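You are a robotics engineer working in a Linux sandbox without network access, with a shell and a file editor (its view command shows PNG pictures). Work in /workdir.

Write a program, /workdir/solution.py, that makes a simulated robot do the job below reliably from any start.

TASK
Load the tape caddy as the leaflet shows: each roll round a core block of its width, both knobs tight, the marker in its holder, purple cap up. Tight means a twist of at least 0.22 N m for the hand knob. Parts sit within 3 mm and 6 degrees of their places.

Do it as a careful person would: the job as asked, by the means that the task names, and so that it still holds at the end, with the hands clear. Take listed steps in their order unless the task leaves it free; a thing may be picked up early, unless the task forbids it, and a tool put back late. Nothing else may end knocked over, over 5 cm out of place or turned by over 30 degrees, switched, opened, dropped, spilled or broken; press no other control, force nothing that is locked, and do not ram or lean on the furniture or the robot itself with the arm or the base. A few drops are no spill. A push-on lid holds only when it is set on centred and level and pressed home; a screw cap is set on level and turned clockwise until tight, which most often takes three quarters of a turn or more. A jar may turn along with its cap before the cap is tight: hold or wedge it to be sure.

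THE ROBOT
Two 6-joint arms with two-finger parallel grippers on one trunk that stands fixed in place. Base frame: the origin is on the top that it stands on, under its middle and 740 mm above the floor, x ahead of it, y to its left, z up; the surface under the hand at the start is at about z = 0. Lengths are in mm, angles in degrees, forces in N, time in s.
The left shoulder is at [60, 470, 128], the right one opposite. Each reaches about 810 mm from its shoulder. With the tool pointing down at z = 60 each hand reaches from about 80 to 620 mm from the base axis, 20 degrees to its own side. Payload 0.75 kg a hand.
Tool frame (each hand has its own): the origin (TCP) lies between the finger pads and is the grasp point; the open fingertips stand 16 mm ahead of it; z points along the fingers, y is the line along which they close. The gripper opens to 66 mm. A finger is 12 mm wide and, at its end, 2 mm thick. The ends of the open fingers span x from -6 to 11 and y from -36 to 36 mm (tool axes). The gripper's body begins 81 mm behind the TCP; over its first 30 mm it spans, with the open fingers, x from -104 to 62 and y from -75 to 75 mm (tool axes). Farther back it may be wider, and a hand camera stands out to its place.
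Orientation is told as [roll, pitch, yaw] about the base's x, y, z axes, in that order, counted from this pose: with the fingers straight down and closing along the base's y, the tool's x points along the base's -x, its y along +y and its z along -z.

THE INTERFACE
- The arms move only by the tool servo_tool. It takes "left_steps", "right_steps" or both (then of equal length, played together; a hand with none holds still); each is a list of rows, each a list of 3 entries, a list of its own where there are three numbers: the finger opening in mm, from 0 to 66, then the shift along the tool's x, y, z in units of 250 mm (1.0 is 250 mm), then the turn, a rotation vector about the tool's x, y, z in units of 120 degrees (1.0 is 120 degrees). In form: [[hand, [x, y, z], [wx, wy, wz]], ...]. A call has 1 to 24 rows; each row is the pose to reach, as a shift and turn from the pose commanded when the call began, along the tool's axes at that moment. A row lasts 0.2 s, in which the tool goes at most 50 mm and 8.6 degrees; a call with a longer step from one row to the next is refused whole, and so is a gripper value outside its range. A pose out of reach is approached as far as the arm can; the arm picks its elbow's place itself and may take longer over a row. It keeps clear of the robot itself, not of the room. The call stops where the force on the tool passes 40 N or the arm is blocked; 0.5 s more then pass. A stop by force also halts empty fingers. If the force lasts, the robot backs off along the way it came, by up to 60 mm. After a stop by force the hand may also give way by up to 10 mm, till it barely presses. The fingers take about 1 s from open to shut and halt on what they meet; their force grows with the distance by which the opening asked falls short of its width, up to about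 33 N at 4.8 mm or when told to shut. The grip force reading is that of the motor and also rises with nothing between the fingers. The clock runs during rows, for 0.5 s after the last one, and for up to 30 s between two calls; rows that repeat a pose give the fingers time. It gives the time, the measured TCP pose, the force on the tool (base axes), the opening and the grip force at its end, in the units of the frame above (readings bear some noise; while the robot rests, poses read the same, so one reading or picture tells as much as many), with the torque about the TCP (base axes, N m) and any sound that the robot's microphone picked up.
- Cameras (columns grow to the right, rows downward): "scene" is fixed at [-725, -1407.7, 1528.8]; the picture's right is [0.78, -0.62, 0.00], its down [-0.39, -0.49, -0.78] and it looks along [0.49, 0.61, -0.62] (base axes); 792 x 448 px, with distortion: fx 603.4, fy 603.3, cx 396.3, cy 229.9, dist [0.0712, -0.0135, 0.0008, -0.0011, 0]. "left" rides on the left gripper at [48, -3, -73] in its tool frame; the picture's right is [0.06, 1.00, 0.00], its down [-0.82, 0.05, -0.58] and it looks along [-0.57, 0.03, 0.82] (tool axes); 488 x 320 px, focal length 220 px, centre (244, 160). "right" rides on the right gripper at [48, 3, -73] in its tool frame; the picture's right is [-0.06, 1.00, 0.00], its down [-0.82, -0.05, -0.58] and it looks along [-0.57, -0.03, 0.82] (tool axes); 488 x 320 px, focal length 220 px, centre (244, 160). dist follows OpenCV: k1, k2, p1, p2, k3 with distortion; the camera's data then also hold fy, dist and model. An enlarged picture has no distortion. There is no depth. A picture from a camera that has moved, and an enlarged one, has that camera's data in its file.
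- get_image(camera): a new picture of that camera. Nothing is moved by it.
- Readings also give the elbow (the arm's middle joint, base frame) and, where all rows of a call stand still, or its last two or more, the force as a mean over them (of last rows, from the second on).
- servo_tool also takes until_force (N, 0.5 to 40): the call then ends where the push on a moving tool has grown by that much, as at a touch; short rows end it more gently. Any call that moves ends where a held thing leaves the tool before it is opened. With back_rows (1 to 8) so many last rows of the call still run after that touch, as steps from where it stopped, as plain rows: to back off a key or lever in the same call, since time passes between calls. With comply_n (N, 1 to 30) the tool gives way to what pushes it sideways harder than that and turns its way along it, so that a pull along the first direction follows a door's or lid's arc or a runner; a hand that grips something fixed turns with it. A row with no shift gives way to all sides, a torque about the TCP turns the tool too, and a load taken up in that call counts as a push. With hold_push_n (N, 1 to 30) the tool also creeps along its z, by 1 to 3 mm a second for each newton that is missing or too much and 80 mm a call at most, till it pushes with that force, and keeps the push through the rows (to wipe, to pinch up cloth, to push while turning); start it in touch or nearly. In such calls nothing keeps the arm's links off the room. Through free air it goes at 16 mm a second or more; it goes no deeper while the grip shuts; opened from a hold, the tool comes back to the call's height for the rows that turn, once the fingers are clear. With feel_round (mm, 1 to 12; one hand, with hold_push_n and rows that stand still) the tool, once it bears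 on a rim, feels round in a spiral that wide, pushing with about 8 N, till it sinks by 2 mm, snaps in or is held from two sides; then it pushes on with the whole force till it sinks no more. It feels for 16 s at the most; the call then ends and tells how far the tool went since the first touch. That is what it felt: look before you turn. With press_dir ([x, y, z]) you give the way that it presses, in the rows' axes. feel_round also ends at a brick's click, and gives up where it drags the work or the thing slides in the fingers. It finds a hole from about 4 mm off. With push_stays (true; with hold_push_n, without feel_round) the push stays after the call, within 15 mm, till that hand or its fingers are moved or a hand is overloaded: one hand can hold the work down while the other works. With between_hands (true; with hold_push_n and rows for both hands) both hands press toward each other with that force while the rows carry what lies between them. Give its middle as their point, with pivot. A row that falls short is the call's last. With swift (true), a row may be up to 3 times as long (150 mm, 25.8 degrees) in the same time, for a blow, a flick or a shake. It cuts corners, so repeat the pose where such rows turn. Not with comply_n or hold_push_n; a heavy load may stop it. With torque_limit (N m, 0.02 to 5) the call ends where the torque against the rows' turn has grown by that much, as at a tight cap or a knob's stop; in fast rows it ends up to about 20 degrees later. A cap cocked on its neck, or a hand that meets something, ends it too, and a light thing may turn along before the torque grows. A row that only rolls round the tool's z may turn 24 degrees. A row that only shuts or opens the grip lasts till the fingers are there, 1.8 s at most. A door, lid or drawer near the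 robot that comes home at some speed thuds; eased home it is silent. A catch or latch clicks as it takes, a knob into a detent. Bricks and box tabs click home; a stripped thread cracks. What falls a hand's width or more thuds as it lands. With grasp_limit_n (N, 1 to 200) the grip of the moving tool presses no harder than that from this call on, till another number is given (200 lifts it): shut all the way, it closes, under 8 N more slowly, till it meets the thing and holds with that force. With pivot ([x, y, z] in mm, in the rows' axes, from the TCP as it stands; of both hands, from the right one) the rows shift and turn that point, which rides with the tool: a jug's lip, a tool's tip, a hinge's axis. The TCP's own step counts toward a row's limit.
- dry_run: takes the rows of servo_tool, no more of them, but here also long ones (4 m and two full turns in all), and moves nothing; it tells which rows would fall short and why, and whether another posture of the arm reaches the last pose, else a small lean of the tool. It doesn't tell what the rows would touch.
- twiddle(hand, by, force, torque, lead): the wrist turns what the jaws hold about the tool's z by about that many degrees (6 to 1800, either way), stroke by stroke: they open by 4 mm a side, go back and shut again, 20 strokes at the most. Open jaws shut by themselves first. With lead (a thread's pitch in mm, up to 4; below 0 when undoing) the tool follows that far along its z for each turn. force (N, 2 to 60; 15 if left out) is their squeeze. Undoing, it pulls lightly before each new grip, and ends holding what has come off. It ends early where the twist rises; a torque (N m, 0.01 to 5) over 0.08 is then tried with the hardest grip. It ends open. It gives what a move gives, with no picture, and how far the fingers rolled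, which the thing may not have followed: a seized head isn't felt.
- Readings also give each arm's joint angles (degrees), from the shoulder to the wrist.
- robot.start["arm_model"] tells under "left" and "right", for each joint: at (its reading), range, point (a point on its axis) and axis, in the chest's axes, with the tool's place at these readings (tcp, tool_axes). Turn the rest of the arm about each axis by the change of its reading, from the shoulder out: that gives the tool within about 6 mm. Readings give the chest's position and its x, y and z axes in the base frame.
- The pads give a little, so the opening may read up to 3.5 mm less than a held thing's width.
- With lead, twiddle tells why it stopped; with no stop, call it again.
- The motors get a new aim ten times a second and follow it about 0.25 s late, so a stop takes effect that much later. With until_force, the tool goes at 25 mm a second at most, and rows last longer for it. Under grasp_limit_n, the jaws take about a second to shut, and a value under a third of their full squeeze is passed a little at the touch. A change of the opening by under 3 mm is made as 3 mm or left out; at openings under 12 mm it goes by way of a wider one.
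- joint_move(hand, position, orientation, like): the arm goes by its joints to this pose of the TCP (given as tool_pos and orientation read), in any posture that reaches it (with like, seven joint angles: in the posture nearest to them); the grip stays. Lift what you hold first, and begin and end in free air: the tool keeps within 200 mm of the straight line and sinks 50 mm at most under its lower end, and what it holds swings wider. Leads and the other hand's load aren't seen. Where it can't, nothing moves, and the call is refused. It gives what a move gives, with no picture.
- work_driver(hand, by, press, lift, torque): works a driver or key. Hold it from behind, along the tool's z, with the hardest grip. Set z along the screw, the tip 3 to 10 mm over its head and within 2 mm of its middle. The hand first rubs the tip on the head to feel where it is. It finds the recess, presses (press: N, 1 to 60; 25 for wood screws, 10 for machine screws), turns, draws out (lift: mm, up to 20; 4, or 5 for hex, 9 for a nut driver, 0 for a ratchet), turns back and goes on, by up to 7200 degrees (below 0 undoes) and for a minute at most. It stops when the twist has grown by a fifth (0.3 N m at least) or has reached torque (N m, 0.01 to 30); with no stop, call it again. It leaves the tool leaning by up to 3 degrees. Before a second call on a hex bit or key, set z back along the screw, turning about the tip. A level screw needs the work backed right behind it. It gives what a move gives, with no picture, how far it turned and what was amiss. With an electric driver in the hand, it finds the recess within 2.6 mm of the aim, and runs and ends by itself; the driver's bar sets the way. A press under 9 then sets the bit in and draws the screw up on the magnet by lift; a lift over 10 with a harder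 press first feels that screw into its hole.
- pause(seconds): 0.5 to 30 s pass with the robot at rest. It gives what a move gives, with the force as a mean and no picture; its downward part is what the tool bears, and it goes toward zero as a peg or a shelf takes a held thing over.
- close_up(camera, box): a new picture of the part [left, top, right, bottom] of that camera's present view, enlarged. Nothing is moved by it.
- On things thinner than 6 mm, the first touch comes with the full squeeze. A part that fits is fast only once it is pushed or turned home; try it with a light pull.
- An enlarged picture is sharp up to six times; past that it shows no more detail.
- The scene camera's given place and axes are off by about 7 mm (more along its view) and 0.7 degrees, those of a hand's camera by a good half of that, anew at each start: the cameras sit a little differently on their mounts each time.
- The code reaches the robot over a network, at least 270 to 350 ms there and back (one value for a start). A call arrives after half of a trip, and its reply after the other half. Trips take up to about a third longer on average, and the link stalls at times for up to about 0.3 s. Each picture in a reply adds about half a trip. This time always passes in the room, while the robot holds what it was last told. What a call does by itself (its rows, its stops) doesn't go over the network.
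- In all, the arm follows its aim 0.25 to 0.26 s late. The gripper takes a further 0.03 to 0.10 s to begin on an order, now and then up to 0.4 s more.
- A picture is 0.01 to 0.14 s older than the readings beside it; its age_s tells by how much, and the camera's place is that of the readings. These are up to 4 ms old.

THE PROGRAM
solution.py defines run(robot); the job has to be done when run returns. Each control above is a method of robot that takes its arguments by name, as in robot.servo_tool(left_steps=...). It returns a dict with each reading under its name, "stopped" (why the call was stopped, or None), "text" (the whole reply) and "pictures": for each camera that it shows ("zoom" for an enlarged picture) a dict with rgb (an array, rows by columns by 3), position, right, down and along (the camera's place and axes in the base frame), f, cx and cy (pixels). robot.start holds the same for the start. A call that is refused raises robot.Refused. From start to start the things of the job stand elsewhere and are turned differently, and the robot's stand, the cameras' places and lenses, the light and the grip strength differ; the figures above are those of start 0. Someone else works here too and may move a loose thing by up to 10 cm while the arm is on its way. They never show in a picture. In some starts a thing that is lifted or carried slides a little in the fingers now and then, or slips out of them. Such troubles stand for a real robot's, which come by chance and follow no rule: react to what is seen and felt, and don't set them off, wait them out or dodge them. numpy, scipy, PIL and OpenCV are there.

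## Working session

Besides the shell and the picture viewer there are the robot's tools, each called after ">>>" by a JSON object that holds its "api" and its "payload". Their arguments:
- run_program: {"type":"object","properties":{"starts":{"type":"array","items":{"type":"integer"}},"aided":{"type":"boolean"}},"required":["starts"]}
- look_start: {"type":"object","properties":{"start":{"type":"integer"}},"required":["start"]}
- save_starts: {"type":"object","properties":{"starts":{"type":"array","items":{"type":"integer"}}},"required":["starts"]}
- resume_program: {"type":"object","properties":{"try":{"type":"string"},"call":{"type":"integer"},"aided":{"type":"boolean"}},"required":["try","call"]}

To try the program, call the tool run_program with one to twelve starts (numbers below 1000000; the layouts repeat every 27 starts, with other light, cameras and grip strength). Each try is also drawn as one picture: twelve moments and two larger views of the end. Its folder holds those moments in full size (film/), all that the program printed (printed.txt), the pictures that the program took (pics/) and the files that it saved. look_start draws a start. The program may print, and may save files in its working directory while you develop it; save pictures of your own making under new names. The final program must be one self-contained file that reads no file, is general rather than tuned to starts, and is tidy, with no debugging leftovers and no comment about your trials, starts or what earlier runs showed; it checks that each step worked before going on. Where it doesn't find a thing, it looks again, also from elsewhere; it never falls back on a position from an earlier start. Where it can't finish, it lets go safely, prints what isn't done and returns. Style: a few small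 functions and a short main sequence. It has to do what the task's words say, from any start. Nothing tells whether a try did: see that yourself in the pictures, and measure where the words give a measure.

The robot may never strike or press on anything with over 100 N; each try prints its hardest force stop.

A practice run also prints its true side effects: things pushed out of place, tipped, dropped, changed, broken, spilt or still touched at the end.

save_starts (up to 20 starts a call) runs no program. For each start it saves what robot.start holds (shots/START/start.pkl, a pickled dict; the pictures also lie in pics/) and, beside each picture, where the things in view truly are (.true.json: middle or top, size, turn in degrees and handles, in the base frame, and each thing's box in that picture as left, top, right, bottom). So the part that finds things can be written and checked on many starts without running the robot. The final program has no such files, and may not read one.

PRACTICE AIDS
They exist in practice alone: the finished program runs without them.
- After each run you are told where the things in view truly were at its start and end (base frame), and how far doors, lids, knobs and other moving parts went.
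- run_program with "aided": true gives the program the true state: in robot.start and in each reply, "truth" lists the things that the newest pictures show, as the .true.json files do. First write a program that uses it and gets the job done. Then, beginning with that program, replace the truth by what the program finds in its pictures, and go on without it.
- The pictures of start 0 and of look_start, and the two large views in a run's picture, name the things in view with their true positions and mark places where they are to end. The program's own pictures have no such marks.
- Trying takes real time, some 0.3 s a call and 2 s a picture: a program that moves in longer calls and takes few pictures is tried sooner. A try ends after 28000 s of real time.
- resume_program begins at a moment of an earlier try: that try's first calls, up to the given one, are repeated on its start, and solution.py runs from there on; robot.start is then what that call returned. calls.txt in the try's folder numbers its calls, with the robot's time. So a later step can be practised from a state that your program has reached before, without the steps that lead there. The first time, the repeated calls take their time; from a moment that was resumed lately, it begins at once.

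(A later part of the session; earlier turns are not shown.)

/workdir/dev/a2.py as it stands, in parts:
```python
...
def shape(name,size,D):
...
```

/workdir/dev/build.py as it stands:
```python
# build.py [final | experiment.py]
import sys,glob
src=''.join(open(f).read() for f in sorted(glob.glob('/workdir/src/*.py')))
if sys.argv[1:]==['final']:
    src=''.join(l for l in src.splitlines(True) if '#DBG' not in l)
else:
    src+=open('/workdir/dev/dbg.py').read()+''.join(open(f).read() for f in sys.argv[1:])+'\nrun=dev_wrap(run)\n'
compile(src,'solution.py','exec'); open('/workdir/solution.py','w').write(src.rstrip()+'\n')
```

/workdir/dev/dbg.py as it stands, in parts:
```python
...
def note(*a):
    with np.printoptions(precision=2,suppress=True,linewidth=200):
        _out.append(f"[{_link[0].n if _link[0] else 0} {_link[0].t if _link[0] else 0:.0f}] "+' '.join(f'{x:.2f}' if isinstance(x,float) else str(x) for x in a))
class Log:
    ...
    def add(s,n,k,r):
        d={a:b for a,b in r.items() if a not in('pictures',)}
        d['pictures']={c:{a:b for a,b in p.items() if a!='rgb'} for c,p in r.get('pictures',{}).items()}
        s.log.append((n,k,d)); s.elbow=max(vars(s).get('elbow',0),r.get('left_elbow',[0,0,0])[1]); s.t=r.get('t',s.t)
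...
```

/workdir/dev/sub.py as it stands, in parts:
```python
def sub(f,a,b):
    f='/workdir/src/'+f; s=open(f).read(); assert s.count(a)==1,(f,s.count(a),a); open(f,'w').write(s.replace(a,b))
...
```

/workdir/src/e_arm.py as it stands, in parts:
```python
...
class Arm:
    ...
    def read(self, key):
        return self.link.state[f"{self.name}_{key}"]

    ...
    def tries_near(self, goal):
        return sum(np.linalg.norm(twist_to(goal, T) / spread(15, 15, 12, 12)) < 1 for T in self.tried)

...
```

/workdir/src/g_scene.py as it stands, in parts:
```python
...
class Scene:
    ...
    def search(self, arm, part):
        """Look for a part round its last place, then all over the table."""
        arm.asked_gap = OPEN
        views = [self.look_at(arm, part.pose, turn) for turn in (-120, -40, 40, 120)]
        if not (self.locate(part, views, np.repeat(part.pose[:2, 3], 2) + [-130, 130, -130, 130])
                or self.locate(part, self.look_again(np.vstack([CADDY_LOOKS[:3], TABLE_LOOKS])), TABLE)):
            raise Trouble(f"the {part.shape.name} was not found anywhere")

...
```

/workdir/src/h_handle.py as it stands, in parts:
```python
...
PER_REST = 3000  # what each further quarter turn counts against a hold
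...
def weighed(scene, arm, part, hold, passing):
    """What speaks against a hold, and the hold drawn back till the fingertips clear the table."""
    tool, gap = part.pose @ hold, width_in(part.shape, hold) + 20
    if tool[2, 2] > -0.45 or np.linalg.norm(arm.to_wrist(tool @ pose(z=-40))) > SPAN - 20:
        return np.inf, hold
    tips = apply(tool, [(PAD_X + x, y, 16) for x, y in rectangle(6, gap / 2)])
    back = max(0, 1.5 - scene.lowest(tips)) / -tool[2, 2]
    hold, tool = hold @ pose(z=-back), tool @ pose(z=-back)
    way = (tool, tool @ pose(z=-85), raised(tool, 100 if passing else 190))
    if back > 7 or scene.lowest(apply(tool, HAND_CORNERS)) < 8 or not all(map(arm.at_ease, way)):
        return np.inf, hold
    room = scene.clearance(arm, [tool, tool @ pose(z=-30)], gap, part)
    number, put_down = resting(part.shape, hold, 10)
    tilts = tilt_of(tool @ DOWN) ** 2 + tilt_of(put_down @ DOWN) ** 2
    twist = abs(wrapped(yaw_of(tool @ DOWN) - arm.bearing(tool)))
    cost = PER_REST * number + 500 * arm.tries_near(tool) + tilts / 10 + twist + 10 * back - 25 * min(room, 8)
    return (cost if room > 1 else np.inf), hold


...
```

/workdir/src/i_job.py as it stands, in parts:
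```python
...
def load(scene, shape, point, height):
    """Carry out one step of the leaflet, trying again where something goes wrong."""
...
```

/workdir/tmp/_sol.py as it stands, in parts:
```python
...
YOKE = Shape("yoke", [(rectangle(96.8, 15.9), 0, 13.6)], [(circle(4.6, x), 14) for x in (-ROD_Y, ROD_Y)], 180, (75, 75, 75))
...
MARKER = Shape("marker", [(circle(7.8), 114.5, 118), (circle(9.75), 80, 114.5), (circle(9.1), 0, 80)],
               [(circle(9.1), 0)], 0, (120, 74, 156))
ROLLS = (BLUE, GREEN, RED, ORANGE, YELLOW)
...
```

View /workdir/runs/033_start35/film.png

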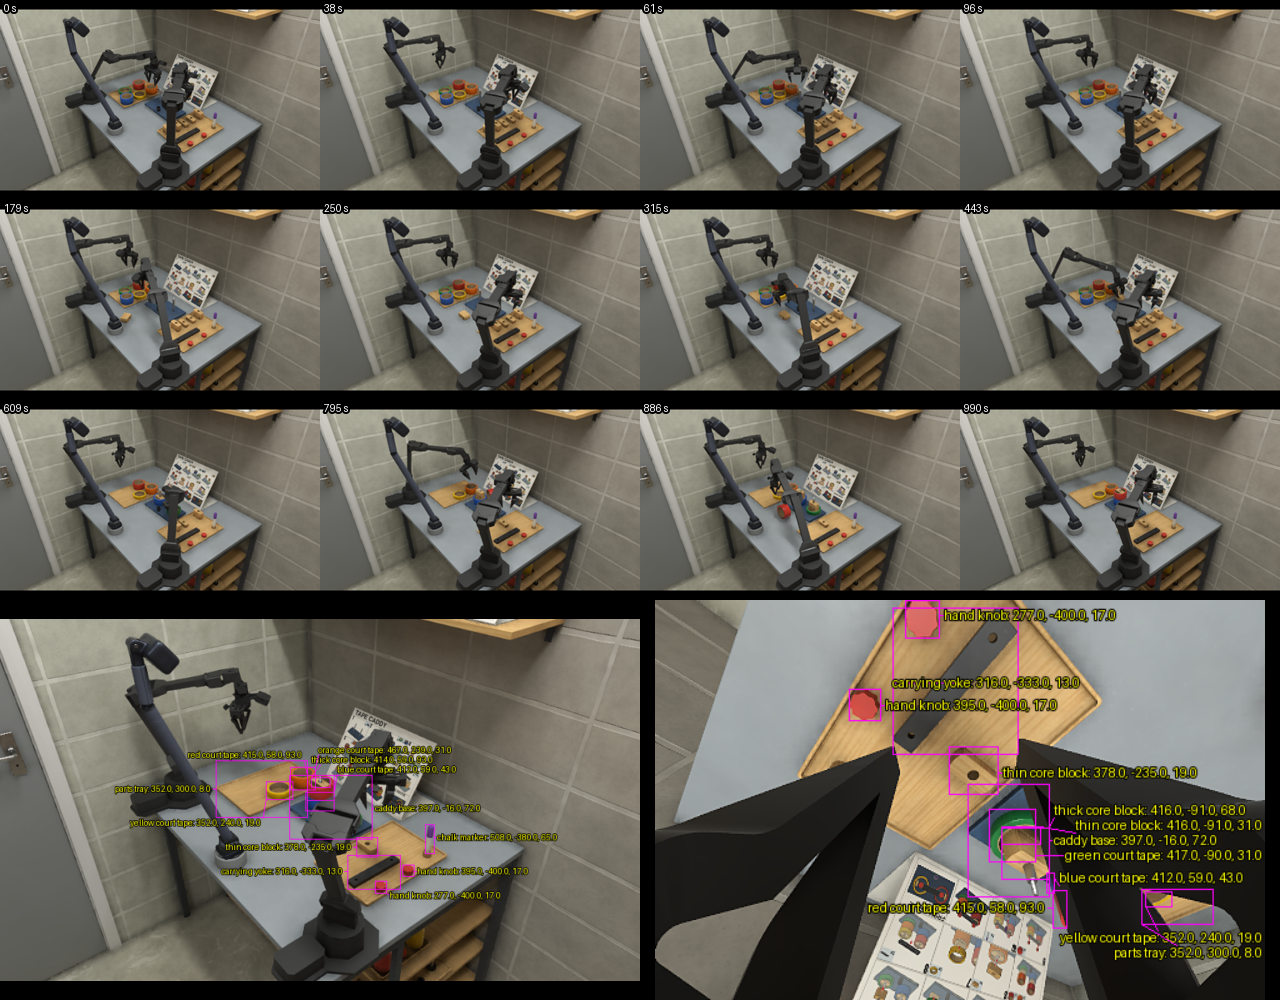

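```bash
cd /workdir; ls dev; grep -l "def lay" dev/*.py; grep -h DROPPED runs/031_*/out.txt | sed -E 's/ +/ /g' | cut -c1-200; cat dev/d41.py; cat dev/sumr.sh
```

```text
a1.py
a2.py
a3.py
a4.py
a5.py
b1.py
b2.py
base0.py
build.py
c1.py
c2.py
c3.py
c4.py
c5.py
c6.py
c7.py
d1.py
d2.py
d20.py
d21.py
d22.py
d23.py
d24.py
d25.py
d26.py
d27.py
d28.py
d29.py
d3.py
d30.py
d31.py
d32.py
d33.py
d34.py
d35.py
d36.py
d37.py
d38.py
d39.py
d4.py
d40.py
d41.py
d42.py
d5.py
d6.py
d7.py
d8.py
dbg.py
e1.py
e10.py
e11.py
e12.py
e13.py
e13a.py
e14.py
e15.py
e16.py
e17.py
e18.py
e18a.py
e2.py
e3.py
e4.py
e5.py
e6.py
e7.py
e8.py
e9.py
lg.sh
mont.py
off.py
sub.py
sumr.sh
vis0.py
dev/e14.py
[150 258] DROPPED blue tape left [461.15 90.02 174.31] [([523.0, 154.0, 51.0], 90)]
[355 598] DROPPED red tape left [481.44 71.37 174.15] [([572.0, 139.0, 52.0], 136)]
[541 903] DROPPED yellow tape left [208.23 -3.46 28.83] [([204.0, -3.0, 13.0], 0)]
[623 1036] DROPPED hand knob right [193.82 -75.42 60.81] [([183.0, -107.0, 11.0], 0)]
[788 1370] DROPPED hand knob right [ 286.22 -471.82 40.1 ] [([283.0, -474.0, 11.0], 0)]
[932 1673] DROPPED marker right [341.17 2.15 85.22] [([254.0, 17.0, 18.0], 99)]
[127 221] DROPPED thin core block right [425.07 -86.42 178.03] [([550.0, -136.0, 17.0], 90)]
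[78 144] DROPPED thick core block right [206.55 0.92 68.14] [([114.0, 58.0, 17.0], 90)]
[449 752] DROPPED red tape left [479.6 124.25 158.36] [([513.0, 45.0, 49.0], 90)]
[146 250] DROPPED blue tape left [260.18 242.67 163.79] [([263.0, 238.0, 31.0], 0)]
[385 646] DROPPED thin core block right [ 377.54 -232.24 33.56] [([377.0, -233.0, 19.0], 0)]
[505 846] DROPPED hand knob right [207.52 1.08 27.55] [([201.0, -2.0, 11.0], 0)]
[630 1101] DROPPED hand knob right [ 346.03 -242.77 117.82] [([344.0, -260.0, 17.0], 0)]
[759 1377] DROPPED marker right [ 508.58 -378.36 34.84] [([508.0, -379.0, 65.0], 0)]
# true offsets of the rolls from their rods (caddy frame), averaged over the calls after the yoke is on
from off import *
rows=[]
for run in sys.argv[1:]:
    log=pickle.load(open('/workdir/runs/'+run+'/log.pkl','rb')); acc={}
    for n,k,r in log:
        tr=r.get('truth') or []
        cad=[t for t in tr if t['name']=='caddy base']; yoke=[t for t in tr if 'yoke' in t['name'] and abs(t['centre'][2]-128)<1.5]
        if not cad or not yoke: continue
        c=np.array(cad[0]['centre'][:2]); bl=[np.array(t['centre'][:2]) for t in tr if 'block' in t['name']]
        L=[b for b in bl if b[1]>c[1]]; R=[b for b in bl if b[1]<c[1]]
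        if not L or not R: continue
        L,R=np.mean(L,0),np.mean(R,0); ey=(L-R)/np.linalg.norm(L-R); ex=np.array([ey[1],-ey[0]])
        for t in tr:
            if 'tape' in t['name']:
                d=np.array(t['centre'][:2])-c; d=np.array([d@ex-18.1,d@ey]); d[1]-=75*np.sign(d[1])
                acc.setdefault(t['name'].split()[0],[]).append(d)
    row=[np.mean(acc.get(k,[[np.nan]*2]),0) for k in('blue','green','red','orange','yellow')]; rows.append(row)
    print(run,*row)
rows=np.array(rows); print('mean',*np.nanmean(rows,0)); print('sd',*np.nanstd(rows,0)); print('max',np.nanmax(np.linalg.norm(rows,axis=2),0))
#!/bin/bash
# sumr.sh run... : placements, troubles with context
for r in "$@"; do echo "=== $r"; f=/workdir/runs/$r/out.txt
grep -E "placed|thread|pull|tight|max elbow|TROUBLE|GAVE|Trace|locate|search_caddy|stopped.*(limit|left the|block)" $f | grep -v -E "placed (thi|yoke).* 0\.(8|9)" | sed -E 's/ +/ /g; s/\[ /[/g' | cut -c1-125; done
```

```bash
cd /workdir && cat > dev/e19.py <<'EOF'
# stress test: the first check of each placed part says no
_seated=seated; _asked=set()
def seated(scene,arm,part,spot):
    ok=_seated(scene,arm,part,spot)
    parity=int(abs(scene.left.link.robot.start['left_tool_pos'][0]*10))%2
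    if part not in _asked and (part.shape in ROLLS or (len(scene.loaded)+parity)%2 or part.shape in (YOKE,MARKER)):
        _asked.add(part); note('FORCED NO',part.shape.name); return False
    return ok
EOF
python3 dev/build.py dev/e19.py; cat dev/e14.py
```

```text
def lay(scene,arm,part,lean,pitch,roll,z,at):
    """take with this lean, hold tilted low over `at`, let go"""
    global holds
    old=holds
    holds=lambda shape,a,passing:[h for h in old(shape,a,True) if abs(h[2,1])<.5 and abs(wrapped(np.arctan2(-h[2,0],-h[2,2])/DEG-lean))<3]
    try: ok=pick(scene,[arm],part,True)
    finally: holds=old
    if not ok: raise Trouble('lay: no hold')
    goal=pose(*at[:2],z,at[2])@pose(pitch=pitch,roll=roll)@DOWN
    scene.travel(arm,raised(goal,50)); arm.move(goal,step=15); arm.jaws(66); release(arm,0)
def trial(scene,part,lays):
    home=part.pose; arm=scene.left if home[1,3]>0 else scene.right
    note('=== TRIAL',part.shape.name)
    for a in lays:
        lay(scene,arm,part,*a); scene.search(arm,part); note('truth',truth_of(arm,part.shape.name))
    for k in range(3):
        try: fetch(scene,arm,part); break
        except Trouble as t:
            note('TROUBLE',t); recover(scene,part); note('truth',truth_of(arm,part.shape.name))
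    else: raise Trouble('gave up')
    note('=== OK')
    goal=tool_for(arm,home,arm.bearing(home)); scene.travel(arm,raised(goal,70)); arm.move(raised(goal,25),step=15)
    arm.feel(raised(goal,-3),within=4.5); part.pose=pose(*part.pose[:2,3],home[2,3],yaw_of(part.pose)); release(arm,16)
def run(robot):
    scene=restore(robot,'022_start5',64); L,R=scene.arms
    scene.travel(R,pose(200,-230,170,90,-25)@DOWN)
    for yaw in (0,-90):
        scene.travel(L,pose(230,90,150,yaw)@DOWN); v=R.look(); show(v,[],'hand')
        pickle.dump(L.tool(),open(f'ov/tool{yaw}.pkl','wb'))
    for shape,k,lays in TRIALS:
        part=sorted([p for p in scene.parts if p.shape is shape],key=lambda p:p.pose[0,3])[k]
        try: trial(scene,part,lays)
        except Trouble as t:
            note('=== FAILED',t)
            try: withdraw(scene)
            except Trouble: pass
TRIALS=[(THICK,0,[(0,0,50,52,(190,-170,60))]),
        (KNOB,0,[(40,45,0,28,(170,-230,0))]),
        (GREEN,0,[(50,35,0,66,(200,120,20))]),
        (THIN,1,[(0,0,62,62,(190,-170,60))])]
```

>>> {"api": "run_program", "payload": {"starts": [30,33,40], "aided": true}}

```text
start 30: the program ran to its end; ended at 614 s after 312 calls; force stops 0; side effects: none; picture: runs/034_start30/film.png
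truly, at the start (base frame, mm): caddy base middle [396.0, 3.0, 72.0], turned -85.0 degrees; thick core block middle [161.0, -252.0, 25.0], turned -96.0 degrees; blue court tape middle [253.0, 237.0, 31.0], turned -91.0 degrees; thin core block middle [446.0, -235.0, 19.0], turned -90.0 degrees; green court tape middle [312.0, 356.0, 19.0], turned -91.0 degrees; thick core block middle [310.0, -235.0, 31.0], turned -90.0 degrees; red court tape middle [445.0, 353.0, 31.0], turned -91.0 degrees; thick core block middle [514.0, -235.0, 31.0], turned -90.0 degrees; orange court tape middle [483.0, 232.0, 31.0], turned -91.0 degrees; thin core block middle [378.0, -235.0, 19.0], turned -90.0 degrees; yellow court tape middle [368.0, 235.0, 19.0], turned -91.0 degrees; carrying yoke middle [326.0, -326.0, 13.0], turned 8.0 degrees; chalk marker middle [508.0, -380.0, 65.0], turned -90.0 degrees; hand knob middle [388.0, -402.0, 17.0], turned -60.0 degrees; hand knob middle [158.0, -348.0, 11.0], turned 152.0 degrees; parts tray middle [378.0, -300.0, 13.0], turned -90.0 degrees
truly, at the end (base frame, mm): caddy base middle [396.0, 3.0, 72.0], turned -85.0 degrees; thick core block middle [406.0, 80.0, 43.0], turned -84.0 degrees; blue court tape middle [253.0, 237.0, 31.0], turned -91.0 degrees; thin core block middle [421.0, -69.0, 31.0], turned -86.0 degrees; green court tape middle [312.0, 356.0, 19.0], turned -91.0 degrees; thick core block middle [310.0, -235.0, 31.0], turned -90.0 degrees; red court tape middle [445.0, 353.0, 31.0], turned -91.0 degrees; thick core block middle [513.0, -234.0, 31.0], turned -88.0 degrees; orange court tape middle [483.0, 232.0, 31.0], turned -91.0 degrees; thin core block middle [378.0, -235.0, 19.0], turned -90.0 degrees;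 yellow court tape middle [368.0, 235.0, 19.0], turned -91.0 degrees; carrying yoke middle [326.0, -326.0, 13.0], turned 8.0 degrees; chalk marker middle [508.0, -381.0, 65.0], turned -90.0 degrees; hand knob middle [388.0, -402.0, 17.0], turned -60.0 degrees; hand knob middle [158.0, -348.0, 11.0], turned 152.0 degrees; parts tray middle [378.0, -301.0, 13.0], turned -90.0 degrees
Trying again: the thin core block does not sit in its place
Trying again: the fingers did not get down to the thin core block
Trying again: the fingers did not get down to the thin core block
Trying again: the fingers did not get down to the thin core block
Trying again: the fingers did not get down to the thin core block
Trying again: the fingers did not get down to the thin core block
Trying again: the fingers did not get down to the thin core block
Trying again: the fingers did not get down to the thin core block
Trying again: the fingers did not get down to the thin core block
Not finished: the thin core block could not be put in its place. Not in place: thin core block, blue tape, green tape, thick core block, thick core block, red tape, orange tape, thin core block, yellow tape, yoke, hand knob, hand knob, marker.

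start 33: the program ran to its end; ended at 2182 s after 1180 calls; force stops 0; side effects: none; picture: runs/034_start33/film.png
truly, at the start (base frame, mm): caddy base middle [392.0, 4.0, 72.0], turned -93.0 degrees; thick core block middle [362.0, -478.0, 25.0], turned -169.0 degrees; blue court tape middle [233.0, 244.0, 31.0], turned -92.0 degrees; thin core block middle [446.0, -235.0, 19.0], turned -90.0 degrees; green court tape middle [295.0, 362.0, 19.0], turned -92.0 degrees; red court tape middle [428.0, 357.0, 31.0], turned -92.0 degrees; thick core block middle [514.0, -235.0, 31.0], turned -90.0 degrees; orange court tape middle [463.0, 235.0, 31.0], turned -92.0 degrees; thin core block middle [378.0, -235.0, 19.0], turned -90.0 degrees; yellow court tape middle [348.0, 240.0, 19.0], turned -92.0 degrees; carrying yoke middle [348.0, -318.0, 13.0], turned 0.0 degrees; chalk marker middle [508.0, -380.0, 65.0], turned -90.0 degrees; hand knob middle [147.0, -281.0, 11.0], turned -178.0 degrees; hand knob middle [285.0, -378.0, 17.0], turned 140.0 degrees; parts tray middle [378.0, -300.0, 13.0], turned -90.0 degrees; parts tray middle [350.0, 300.0, 8.0], turned -92.0 degrees
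truly, at the end (base frame, mm): caddy base middle [387.0, 4.0, 72.0], turned -92.0 degrees; thick core block middle [408.0, 78.0, 93.0], turned -89.0 degrees; blue court tape middle [409.0, 77.0, 43.0], turned 2.0 degrees; green court tape middle [403.0, -72.0, 31.0], turned 36.0 degrees; thick core block middle [408.0, 77.0, 43.0], turned 81.0 degrees; red court tape middle [408.0, 78.0, 93.0], turned -167.0 degrees; thick core block middle [402.0, -72.0, 68.0], turned -93.0 degrees; orange court tape middle [402.0, -72.0, 68.0], turned -126.0 degrees; thin core block middle [402.0, -71.0, 106.0], turned -91.0 degrees; yellow court tape middle [402.0, -71.0, 106.0], turned -94.0 degrees; carrying yoke middle [404.0, 3.0, 128.0], turned 88.0 degrees; chalk marker middle [329.0, 6.0, 77.0], turned -41.0 degrees; hand knob middle [408.0, 78.0, 145.0], turned 44.0 degrees; hand knob middle [401.0, -72.0, 145.0], turned -39.0 degrees; parts tray middle [350.0, 300.0, 8.0], turned -92.0 degrees; parts tray middle [378.0, -300.0, 13.0], turned -90.0 degrees
Trying again: the thick core block does not sit in its place
Trying again: the blue tape does not sit in its place
Trying again: the green tape does not sit in its place
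Trying again: the fingers did not get down to the green tape
Trying again: the thick core block does not sit in its place
Trying again: the red tape does not sit in its place
Trying again: the orange tape does not sit in its place
Trying again: the thin core block does not sit in its place
Trying again: the yellow tape does not sit in its place
Trying again: the yoke does not sit in its place
Trying again: the marker does not sit in its place
The caddy is loaded.

start 40: the program ran to its end; ended at 2533 s after 1324 calls; force stops 0; side effects: none; picture: runs/034_start40/film.png
truly, at the start (base frame, mm): caddy base middle [391.0, 0.0, 72.0], turned -91.0 degrees; thick core block middle [242.0, -235.0, 31.0], turned -90.0 degrees; blue court tape middle [256.0, 242.0, 31.0], turned -87.0 degrees; thin core block middle [446.0, -235.0, 19.0], turned -90.0 degrees; green court tape middle [307.0, 365.0, 19.0], turned -87.0 degrees; thick core block middle [310.0, -235.0, 31.0], turned -90.0 degrees; red court tape middle [440.0, 372.0, 31.0], turned -87.0 degrees; thick core block middle [514.0, -235.0, 31.0], turned -90.0 degrees; orange court tape middle [486.0, 254.0, 31.0], turned -87.0 degrees; thin core block middle [378.0, -235.0, 19.0], turned -90.0 degrees; yellow court tape middle [371.0, 248.0, 19.0], turned -87.0 degrees; carrying yoke middle [348.0, -318.0, 13.0], turned 0.0 degrees; chalk marker middle [508.0, -380.0, 65.0], turned -90.0 degrees; hand knob middle [137.0, -335.0, 11.0], turned 165.0 degrees; hand knob middle [283.0, -473.0, 11.0], turned -153.0 degrees; parts tray middle [378.0, -300.0, 13.0], turned -90.0 degrees
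truly, at the end (base frame, mm): caddy base middle [387.0, -1.0, 72.0], turned -91.0 degrees; thick core block middle [406.0, 74.0, 43.0], turned -93.0 degrees; blue court tape middle [405.0, 73.0, 43.0], turned 174.0 degrees; green court tape middle [403.0, -75.0, 31.0], turned 48.0 degrees; thick core block middle [406.0, 74.0, 93.0], turned -91.0 degrees; red court tape middle [407.0, 73.0, 93.0], turned -168.0 degrees; orange court tape middle [403.0, -74.0, 68.0], turned 67.0 degrees; thin core block middle [403.0, -75.0, 106.0], turned -93.0 degrees; yellow court tape middle [403.0, -74.0, 106.0], turned -82.0 degrees; carrying yoke middle [404.0, -1.0, 128.0], turned 89.0 degrees; chalk marker middle [328.0, 0.0, 77.0], turned -43.0 degrees; hand knob middle [406.0, 74.0, 145.0], turned 45.0 degrees; hand knob middle [403.0, -76.0, 145.0], turned 50.0 degrees; parts tray middle [368.0, 308.0, 8.0], turned -87.0 degrees; parts tray middle [378.0, -300.0, 13.0], turned -90.0 degrees
Trying again: the thick core block does not sit in its place
Trying again: the blue tape does not sit in its place
Trying again: the fingers did not get down to the blue tape
Trying again: the green tape does not sit in its place
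Trying again: the fingers did not get down to the green tape
Trying again: the thick core block does not sit in its place
Trying again: the red tape does not sit in its place
Trying again: the orange tape does not sit in its place
Trying again: the thin core block does not sit in its place
Trying again: the yellow tape does not sit in its place
Trying again: the yoke does not sit in its place
Trying again: the yoke does not sit in its place
Trying again: the yoke does not sit in its place
Trying again: the marker does not sit in its place
The caddy is loaded.
```

```bash
cd /workdir && cut -c1-220 runs/034_start30/out.txt | sed -E 's/ +/ /g' | grep -v cand | sed -n '/FORCED/,$p' | head -50; echo; for r in 034_start33 034_start40; do echo == $r; grep -B7 "did not get down" runs/$r/out.txt | sed -E 's/ +/ /g' | cut -c1-200; done; echo; sed -n '/FORCED NO yoke/,/step 11/p' runs/034_start40/out.txt | grep -v cand | sed -E 's/ +/ /g' | cut -c1-150
```

```text
[136 241] FORCED NO thin core block
[136 241] TROUBLE the thin core block does not sit in its place
[136 241] SNAP trouble
[146 262] found thin core block [416.47 -71.88 30.17] 0.00 0.92 [212.71 166.76 104.21]
[146 262] SNAP locate 10 4
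[148 262] pick right thin core block [416.49 -72.29 42.96] 93.32 20.00 0
[151 276] confirm thin core block 0.93 [ 0.11 -0.3 0.04 -0. -0. 0.18]
[153 278] confirm thin core block 0.89 [ 0.18 -0.11 -0.01 -0. 0. -0.08]
[154 282] feel [ 1.11 1.17 -0.17 -0.15 0.15 -0.15] [-3.7, -6.0, 6.4]
[155 283] stopped right stopped in row 3 (right hand): the force on the tool changed by as much as was asked; the commanded pose now l [417.98 -75.35 51.89] [1.9, 2.4, 3.3]
[155 283] feel [-1.19 2.64 -8.91 -0.75 0.59 -1.07] [1.9, 2.4, 3.3]
[156 285] feel [-1.71 2.87 -9.17 -0.64 0.69 -0.83] [-5.4, -7.5, 8.7]
[157 286] TROUBLE the fingers did not get down to the thin core block
[157 286] SNAP trouble
[168 308] found thin core block [416.48 -71.67 28.54] 0.00 0.92 [215.71 168.82 104.38]
[168 308] SNAP locate 10 4
[170 308] pick right thin core block [416.5 -72.07 41.33] 93.41 20.00 0
[173 322] confirm thin core block 0.92 [ 0.11 -0.3 0.29 0. -0. 0.06]
[175 324] confirm thin core block 0.91 [ 0.27 -0.3 0.3 0. -0. -0.1 ]
[176 328] feel [ 0.61 1.67 -1.18 -0.24 -0.14 -0.3 ] [-2.9, -3.3, 4.0]
[177 329] stopped right stopped in row 3 (right hand): the force on the tool changed by as much as was asked; the commanded pose now l [418.27 -76.44 51.7 ] [2.6, 2.1, 1.8]
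[177 329] feel [-1.39 3.76 -9.79 -0.52 0.41 -0.79] [2.6, 2.1, 1.8]
[178 331] stopped right stopped in row 3 (right hand): the force on the tool changed by as much as was asked; the commanded pose now l [418.77 -76.18 51.84] [-1.9, -2.0, 0.2]
[178 331] feel [-1.89 3.5 -9.92 -0.49 0.51 -0.45] [-1.9, -2.0, 0.2]
[178 331] TROUBLE the fingers did not get down to the thin core block
[178 331] SNAP trouble
[189 353] found thin core block [416.61 -71.81 29.23] 0.01 0.92 [214.2 168.27 105.27]
[189 353] SNAP locate 10 4
[191 353] pick right thin core block [416.63 -72.22 42.02] 93.37 20.01 0
[194 366] confirm thin core block 0.91 [ 0.01 -0.21 0.19 0. 0. 0.13]
[196 368] confirm thin core block 0.92 [ 0.25 -0.28 0.12 0. 0. -0.05]
[197 372] feel [-0.29 1.1 -0.87 -0.28 0.43 -0.42] [-1.3, -3.0, 4.0]
[198 373] stopped right stopped in row 3 (right hand): the force on the tool changed by as much as was asked; the commanded pose now l [417.97 -76.26 51.88] [1.8, 1.0, 3.6]
[198 373] feel [-1.07 3.55 -9.56 -0.4 0.42 -0.72] [1.8, 1.0, 3.6]
[199 375] stopped right stopped in row 3 (right hand): the force on the tool changed by as much as was asked; the commanded pose now l [418.87 -75.9 52.14] [0.3, 0.3, -0.3]
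[199 375] feel [-1.98 3.19 -9.81 -0.49 0.6 -0.35] [0.3, 0.3, -0.3]
[199 375] TROUBLE the fingers did not get down to the thin core block
[199 375] SNAP trouble
[210 397] found thin core block [416.44 -71.74 29.58] 0.01 0.94 [210.07 164.19 101.34]
[210 397] SNAP locate 10 4
[212 397] pick right thin core block [416.46 -72.15 42.36] 93.24 20.01 0
[215 411] confirm thin core block 0.92 [ 0.12 -0.56 0.12 0. -0. 0.26]
[217 413] confirm thin core block 0.91 [ 0.51 0.03 0.16 0. -0. -0.1 ]
[218 416] feel [ 2.08 0.11 -1.08 -0.23 0.05 -0.2 ] [-5.8, -6.4, 4.3]
[219 418] stopped right stopped in row 3 (right hand): the force on the tool changed by as much as was asked; the commanded pose now l [417.52 -74.79 52.36] [0.4, -0.2, 2.6]
[219 418] feel [-0.44 2.11 -9.71 -0.5 0.5 -0.93] [0.4, -0.2, 2.6]
[220 420] feel [-2.16 1.26 -9.62 -0.63 0.96 -0.75] [-4.9, -7.2, 11.1]
[221 421] TROUBLE the fingers did not get down to the thin core block
[221 421] SNAP trouble
[232 444] found thin core block [416.58 -71.68 29.84] 0.02 0.91 [208.45 162.59 99.59]

== 034_start33
[317 566] confirm green tape 0.82 [ 0.16 0.57 -0.14 -0. 0.01 -0. ]
[318 569] stopped right stopped in row 7 (right hand): the force on the tool changed by as much as was asked; the commanded pose now l [365.04 -67.5 51.87] [-2.9, -3.5, 3.9]
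[318 569] feel [-1.09 0.32 -3.51 0.01 -0.42 0.7 ] [-2.9, -3.5, 3.9]
[319 570] stopped right stopped in row 4 (right hand): the force on the tool changed by as much as was asked; the commanded pose now l [365.82 -67.09 51.38] [-0.1, -0.9, 1.1]
[319 570] feel [ -0.71 4.26 -10.82 -0.06 -0.31 0.75] [-0.1, -0.9, 1.1]
[320 572] stopped right stopped in row 3 (right hand): the force on the tool changed by as much as was asked; the commanded pose now l [365.37 -68.11 49.96] [-0.7, -0.5, -1.2]
[320 572] feel [-0.27 5.29 -9.4 0.04 0.2 -0.26] [-0.7, -0.5, -1.2]
[320 572] TROUBLE the fingers did not get down to the green tape
== 034_start40
[222 417] confirm blue tape 0.93 [ 0.98 0.82 -0.21 -0. -0.01 -0. ]
[224 419] confirm blue tape 0.96 [ 0.22 -0.19 -0.13 -0.01 0. 0. ]
[225 422] feel [-0.5 0.07 -1.77 -0.29 -0.02 0.37] [-7.1, -12.1, 0.7]
[226 424] stopped right stopped in row 3 (right hand): the force on the tool changed by as much as was asked; the commanded pose now l [369.61 81.3 74.06] [1.9, 2.8, 1.5]
[226 424] feel [ 0.22 2.92 -9.09 -0.43 -0.27 0.92] [1.9, 2.8, 1.5]
[227 425] stopped right stopped in row 3 (right hand): the force on the tool changed by as much as was asked; the commanded pose now l [369.25 80.66 73.94] [-1.4, -0.8, 0.8]
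[227 425] feel [ 0.58 3.57 -8.96 0.12 -0.01 0.01] [-1.4, -0.8, 0.8]
[227 425] TROUBLE the fingers did not get down to the blue tape
--
[354 652] confirm green tape 0.90 [-0.14 -0.41 0.3 0. -0.02 0. ]
[355 655] stopped left stopped in row 7 (left hand): the force on the tool changed by as much as was asked; the commanded pose now li [365.9 -78.09 54.84] [2.7, -5.7, 0.4]
[355 655] feel [-1.04 -1.79 -5.77 -0.01 -0.46 -0.42] [2.7, -5.7, 0.4]
[356 657] stopped left stopped in row 4 (left hand): the force on the tool changed by as much as was asked; the commanded pose now li [365.93 -78.42 54.47] [-2.2, 3.3, -0.6]
[356 657] feel [ 0.09 -5.8 -13.19 0.07 -0.45 -0.63] [-2.2, 3.3, -0.6]
[357 659] stopped left stopped in row 4 (left hand): the force on the tool changed by as much as was asked; the commanded pose now li [366.21 -78.71 54.38] [1.3, -3.5, 4.3]
[357 659] feel [ -0.18 -5.51 -13.1 0.22 -0.34 -1.1 ] [1.3, -3.5, 4.3]
[357 659] TROUBLE the fingers did not get down to the green tape

[911 1663] FORCED NO yoke
[911 1663] TROUBLE the yoke does not sit in its place
[911 1663] SNAP trouble
[922 1686] found yoke [411.94 0.89 127.61] 0.01 0.84 [46.63 44.77 41.92]
[922 1686] SNAP locate 10 4
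[924 1686] pick right yoke [411.42 -39.96 140.03] 89.28 15.00 0
[927 1708] confirm yoke 0.88 [ 0.88 0.55 0.04 -0.01 0. -0.04]
[929 1710] confirm yoke 0.89 [-0.17 -0.12 0.06 -0.02 0. 0.04]
[930 1714] feel [ 0.05 -1.78 -0.72 -0.25 0.12 -0.12] [1.5, 0.4, 2.7]
[931 1716] feel [ 1.25 -0.05 0.44 0.16 0.22 0.04] [-0.4, 0.1, 3.2]
[932 1717] gap 31.30 28.20
[934 1719] regard yoke 0.94 [ 0.58 -0.23 -0.43 0.3 0.08 0.14] 31.30
[936 1722] regard yoke 0.95 [ 0.1 0.35 0.27 -0.07 0.05 0.01] 31.30
[936 1722] caddy_in 0.87 [-0.02 0.81 -0.9 0.31 0.33 -0.01]
[936 1722] caddy_in 0.87 [ 0.01 0.1 -0.93 0.33 0.33 0. ]
[937 1724] SNAP before settle
[939 1729] settle [ 0.73 0.73 -0.63 -0.01 0.02 0.13]
[940 1732] settle [ 1.02 -0.27 0.84 -0.31 0.03 -0.25]
[941 1734] settle [-0.75 0.71 -0.32 0.09 -0.06 -0.1 ]
[942 1737] settle [ 1.75 -0.48 0.68 -0.01 0.13 -0.14]
[943 1739] settle [-1.74 -0.27 0.39 0.09 0.13 0.04]
[944 1742] settle [-0.46 -0.66 -0.23 -0.1 -0.17 0.17]
[945 1742] regard yoke 0.94 [ 0.25 0.16 -0.28 0.05 0.23 -0.05] 31.30
[945 1742] off [-0.37 -0.38 -0.5 ]
[945 1742] SNAP settled
[946 1745] feel [ 0.33 0.79 -12.36 -0.88 0.75 0.13] [6.9, 5.7, 7.2]
[947 1747] feel [ 0.24 0.89 -12.27 -0.99 0.85 0.16] [1.5, -0.2, 13.4]
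[948 1748] SNAP lowered
[952 1753] caddy_in 0.91 [-0.29 -0.67 -0.28 0.04 0.02 0.03]
[952 1753] caddy_in 0.91 [-0.03 -0.07 -0.26 0.02 0.03 -0. ]
[952 1753] placed yoke 0.80 [ 1.2 -4.28 11.1 3.99 -0.04 -0.12]
[954 1756] caddy_in 0.80 [-0.49 -0.84 -0.09 0.04 -0.28 0.29]
[954 1756] caddy_in 0.83 [-0.14 -0.26 -0.04 0.03 -0.25 -0.07]
[954 1756] placed yoke 0.43 [ 1.92 0.38 5.66 0.39 -1.34 0.34]
[956 1760] caddy_in 0.91 [ 0.81 0.21 -0.1 -0.04 -0.32 -0.19]
[956 1760] caddy_in 0.91 [ 0.1 0.02 -0.09 -0.04 -0.33 -0.02]
[956 1760] placed yoke 0.48 [ 1.05 -1.68 6.02 1.32 0.2 0.23]
[956 1760] TROUBLE the yoke does not sit in its place
[956 1760] SNAP trouble
[967 1784] found yoke [414.2 -0.82 138.9 ] 6.61 0.55 [49.23 47.2 45.14]
[967 1784] SNAP locate 10 4
[969 1784] pick right yoke [412.95 -42.76 146.81] 89.57 21.34 0
[972 1805] confirm yoke 0.80 [ 0.34 -0.63 0.27 0.01 -0. -0.28]
[974 1808] confirm yoke 0.80 [ 0.23 -0.21 0.31 0.01 -0. -0.05]
[975 1811] feel [-0.05 1.12 0.3 -0.27 0.27 -0.04] [0.1, 0.6, 2.5]
[976 1813] feel [ 2.04 1.77 2.86 0.45 -0.47 -0.21] [-3.2, -5.0, -0.3]
[977 1814] gap 31.30 27.80
[979 1816] regard yoke 0.96 [-0.59 0.6 -0.85 -1.24 -0.83 0.29] 31.30
[981 1818] regard yoke 0.94 [-0.04 0.24 0.03 -0.65 0.02 0.17] 31.30
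[981 1818] caddy_in 0.88 [ 0.09 1.32 -1.04 0.27 0.32 -0.07]
[981 1818] caddy_in 0.89 [ 0. 0.13 -1.05 0.29 0.32 0.01]
[982 1821] SNAP before settle
[984 1826] settle [-0.06 -2.03 -1.03 -0.16 -0.02 -0.38]
[985 1829] settle [-0.54 0.65 -0.31 -0.06 -0.13 0.2 ]
[986 1829] regard yoke 0.94 [-0.41 -0.17 0.14 -0.12 0.01 0.13] 31.30
[986 1829] off [-0.84 0.21 -0.32]
[986 1829] SNAP settled
[987 1832] feel [ -0.35 0.35 -11.86 -1.06 0.5 0.44] [3.3, 2.3, 6.8]
[988 1834] feel [ -0.3 0.45 -11.74 -1.17 0.78 0.42] [1.2, 0.0, 14.2]
[989 1835] feel [ -0.33 0.45 -11.74 -0.97 0.89 0.44] [-3.0, -4.4, 18.5]
[990 1836] SNAP lowered
[994 1841] caddy_in 0.86 [ 0. -0.71 -0.41 -0. -0.12 0.11]
[994 1841] caddy_in 0.86 [-0.01 -0.05 -0.42 -0.01 -0.11 0. ]
[994 1841] placed yoke 0.74 [ 1.26 -0.68 10.92 4.03 0.28 -0.29]
[996 1845] caddy_in 0.81 [-0.53 -0.5 -0.14 -0.01 -0.28 0.21]
[996 1845] caddy_in 0.81 [-0.11 -0.13 -0.16 -0.03 -0.24 -0.04]
[996 1845] placed yoke 0.48 [ 1.78 -0.27 5.76 0.87 -1.43 0.02]
[998 1849] caddy_in 0.87 [ 0.53 0.12 -0.09 -0.02 -0.25 -0.15]
[998 1849] caddy_in 0.87 [ 0.05 -0.02 -0.07 -0.03 -0.25 -0. ]
[998 1849] placed yoke 0.52 [ 1.26 -1.35 5.85 1.48 -0.15 -0.24]
[998 1849] TROUBLE the yoke does not sit in its place
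[998 1849] SNAP trouble
[1009 1872] found yoke [414.41 -0.7 139.51] 7.17 0.55 [49.31 48.27 45.55]
[1009 1872] SNAP locate 10 4
[1011 1872] pick right yoke [412.87 -42.69 147.13] 89.48 21.80 0
[1014 1894] confirm yoke 0.85 [ 0.05 -0.58 0.3 0.01 0. -0.18]
[1016 1896] confirm yoke 0.84 [ 0.07 -0.47 0.25 0.01 0. -0.04]
[1017 1900] feel [ 0.73 -0.49 -0.07 -0.09 0. -0.01] [0.1, -0.2, 2.9]
[1018 1901] feel [-0.65 -0.29 0.26 -0.08 0. 0.02] [-1.6, -1.6, 0.0]
[1019 1903] gap 31.30 27.90
[1021 1905] regard yoke 0.95 [-1.55 -0.74 -1.26 -0.52 -0.72 0.24] 31.30
[1023 1907] regard yoke 0.94 [ 0.56 0.63 0.87 -0.51 0.04 0.14] 31.30
[1023 1907] caddy_in 0.87 [-0.17 0.9 -0.49 0.25 0.17 -0.12]
[1023 1907] caddy_in 0.86 [-0.01 0.07 -0.55 0.22 0.2 -0.03]
[1024 1910] SNAP before settle
[1026 1915] settle [ 1.3 -0.4 0.69 -0.25 0.01 -0.16]
[1027 1918] settle [-0.91 -0.31 0.13 0.36 -0.28 0.03]
[1028 1920] settle [ 0.32 0.19 0.92 -0.05 0.1 0.15]
[1029 1920] regard yoke 0.93 [-0.18 -0.44 0.01 0.55 0.07 -0.07] 31.30
[1029 1920] off [-0.26 0.02 0.85]
[1029 1920] SNAP settled
[1030 1923] feel [ 0.88 -0.31 -7.23 -0.46 0.37 -0.21] [2.8, 1.9, -2.1]
[1031 1925] feel [ 0.89 -0.2 -7.23 -0.66 0.27 -0.23] [2.9, 2.3, 1.8]
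[1032 1926] feel [ 0.86 -0.21 -5.53 -0.46 0.47 -0.18] [-1.2, -2.0, 2.4]
[1033 1928] stopped right stopped in row 2 (right hand): the force on the tool changed by as much as was asked; the commanded pose now l [411.76 -42.3
[1033 1928] feel [ 1.7 0.49 -4.57 0.05 -0.01 -0.31] [-6.2, -6.8, -3.9]
[1033 1928] SNAP lowered
[1037 1932] caddy_in 0.92 [ 0.01 -0.27 -0.51 0.02 0.01 0.03]
[1037 1932] caddy_in 0.92 [ 0. -0.03 -0.5 0.01 0. 0. ]
[1037 1932] placed yoke 0.92 [-0.41 0.26 0.54 -0.52 -0.13 0.34]
[1037 1932] SNAP step 11
```

```bash
cd /workdir && cat > dev/d43.py <<'EOF'
# last feel before release, by part; block yaws at the end
import sys,re,glob,pickle,numpy as np,collections
acc=collections.defaultdict(list)
for run in sys.argv[1:]:
    L=open(f'{run}/out.txt').read().split('\n')
    for i,l in enumerate(L):
        if 'SNAP lowered' in l:
            f=re.findall(r'-?\d+\.\d*',L[i-1].split('feel')[1])
            p=next(x for x in L[i:] if ' placed ' in x); name=re.search(r'placed ([a-z ]+) ',p).group(1)
            z=float(re.findall(r'-?\d+\.\d*',p.split(name)[1])[3])
            acc[name].append(f"{-float(f[2]):.0f}"+('!' if z>7 else ''))
    log=pickle.load(open(f'{run}/log.pkl','rb')); last={}; cad=None
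    for n,k,r in log:
        for t in r.get('truth') or []:
            if t['name']=='caddy base': cad=t
            if 'block' in t['name'] and cad and abs(t['centre'][0]-cad['centre'][0]-18)<25 and abs(abs(t['centre'][1]-cad['centre'][1])-75)<10 and t['centre'][2]<110:
                key=(int(np.sign(t['centre'][1]-cad['centre'][1])),round(t['centre'][2]))
                if key[1] in(43,93,31,30,68,106,105):
                    tk=[q for q in t if 'turn' in q or 'yaw' in q][0]
                    last.setdefault((key[0],key[1]//12),[]).append((t[tk]-cad[tk]+90)%180-90)
    print(run,*[f"{k}:{np.median(v[:3]):.0f}>{v[-1]:.0f}" for k,v in sorted(last.items())])
for k,v in acc.items(): print(k,' '.join(v))
EOF
python3 dev/d43.py runs/029_* runs/030_* runs/031_* runs/034_*
```

```text
runs/029_start4 (-1, 2):1>2 (-1, 5):-1>0 (-1, 8):0>1 (1, 3):0>-1 (1, 7):0>1 (1, 8):0>0
runs/029_start6 (-1, 2):-3>1 (-1, 5):0>2 (-1, 8):0>-3 (1, 3):0>-1 (1, 7):0>1
runs/029_start7 (-1, 2):1>1 (-1, 5):0>-1 (-1, 8):1>1 (1, 3):0>0 (1, 7):0>-1 (1, 8):0>0
runs/029_start9 (-1, 2):0>0 (-1, 5):-1>-1 (-1, 8):0>1 (1, 3):1>0 (1, 7):0>-1
runs/030_start10 (-1, 2):-1>2 (-1, 5):0>0 (-1, 8):0>0 (1, 3):-1>-1 (1, 7):-2>-1
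runs/030_start11 (-1, 2):0>1 (-1, 5):0>1 (-1, 8):0>2 (1, 3):0>0 (1, 7):0>0
runs/030_start12 (-1, 2):0>-1 (-1, 5):0>0 (-1, 8):0>0 (1, 3):-1>-1 (1, 7):0>0 (1, 8):0>0
runs/030_start27 (-1, 2):0>0 (-1, 5):0>1 (-1, 8):1>1 (1, 3):-1>0 (1, 7):0>1
runs/030_start28 (-1, 2):0>0 (-1, 5):1>0 (-1, 8):1>1 (1, 3):0>0 (1, 7):0>0 (1, 8):1>1
runs/030_start29 (-1, 2):0>0 (-1, 5):-1>1 (-1, 8):0>0 (1, 3):-1>-1 (1, 7):0>0
runs/031_start13 (-1, 2):-2>-2 (-1, 5):0>0 (-1, 8):0>0 (1, 3):-1>0 (1, 7):0>0 (1, 8):0>0
runs/031_start32 (1, 3):1>1
runs/031_start35 (-1, 2):0>0 (-1, 5):0>0 (1, 3):1>1 (1, 7):-1>-1
runs/031_start37 (-1, 2):0>0 (-1, 5):0>0 (-1, 8):0>0 (1, 3):-1>-1 (1, 7):-1>-1
runs/034_start30 (-1, 2):-1>-1 (1, 3):1>1
runs/034_start33 (-1, 2):0>1 (-1, 5):-1>-1 (-1, 8):0>1 (1, 3):0>-7 (1, 7):0>3
runs/034_start40 (-1, 2):-1>7 (-1, 5):0>0 (-1, 8):0>-2 (1, 3):-1>-2 (1, 7):0>0 (1, 8):0>0
thick core block 1 2 2 -2 2 2 1 3 2 -0 2 2 1 1 2 1 1 3 0 2 2 1 2 2 1 2 2 0 1 2 2 2 2 2 -0 2 2 0 1 2 1 1 1 2 2 2 1 3 2 3 2
thin core block 1 3 2 3 1 2 -0 2 2 2 1 3 0 2 0 2 1 2 2 2 0 3 0 2 3 -0 -1 1 2 1 2 3
blue tape 4 4 3 3 3 3 4 4 3 7 4 3 4 4 3 4 4
green tape 3 3 3 3 4 2 3 3 4 3 3 3 3 3 3 3 4
red tape 3 4 3 4 3 4 3 3 3 3 4 3 4 4 4 3
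orange tape 3 3 4 3 3 3 4 4 3 4 3 4 3 1 3 4
yellow tape 4 3 4 4 3 4 4 4 4 4 4 3 5 5 3 3
yoke 4 3 2 4 3 2 3 3 3 3 3 3 3 2 4 12! 12! 5
marker 5 4 7 5 4 3 5 5 5 4 7 4 5 5 7 4
```

```bash
cd /workdir/dev && cat sub.py && python3 - <<'EOF'
from sub import *
sub('h_handle', '''    cost = PER_REST * number + 500 * arm.tries_near(tool) + tilts / 10 + twist + 10 * back - 25 * min(room, 8)
    return (cost if room > 1 else np.inf), hold
''','''    cost = PER_REST * number + 500 * arm.tries_near(tool) + tilts / 10 + twist + 10 * back - 25 * min(room, 8)
    return (cost if room > 1 and arm.tries_near(tool) < 2 else np.inf), hold
''') if False else None
EOF
```

```text
def sub(f,a,b):
    f='/workdir/src/'+f; s=open(f).read(); assert s.count(a)==1,(f,s.count(a),a); open(f,'w').write(s.replace(a,b))
def swap(f,start,end,new):
    """replace from the line starting with `start` up to (not including) `end`"""
    f='/workdir/src/'+f; s=open(f).read(); assert s.count(start)==1,(f,start,s.count(start)); i=s.index(start); j=len(s) if end is None else s.index(end,i+1); open(f,'w').write(s[:i]+new+s[j:])
```

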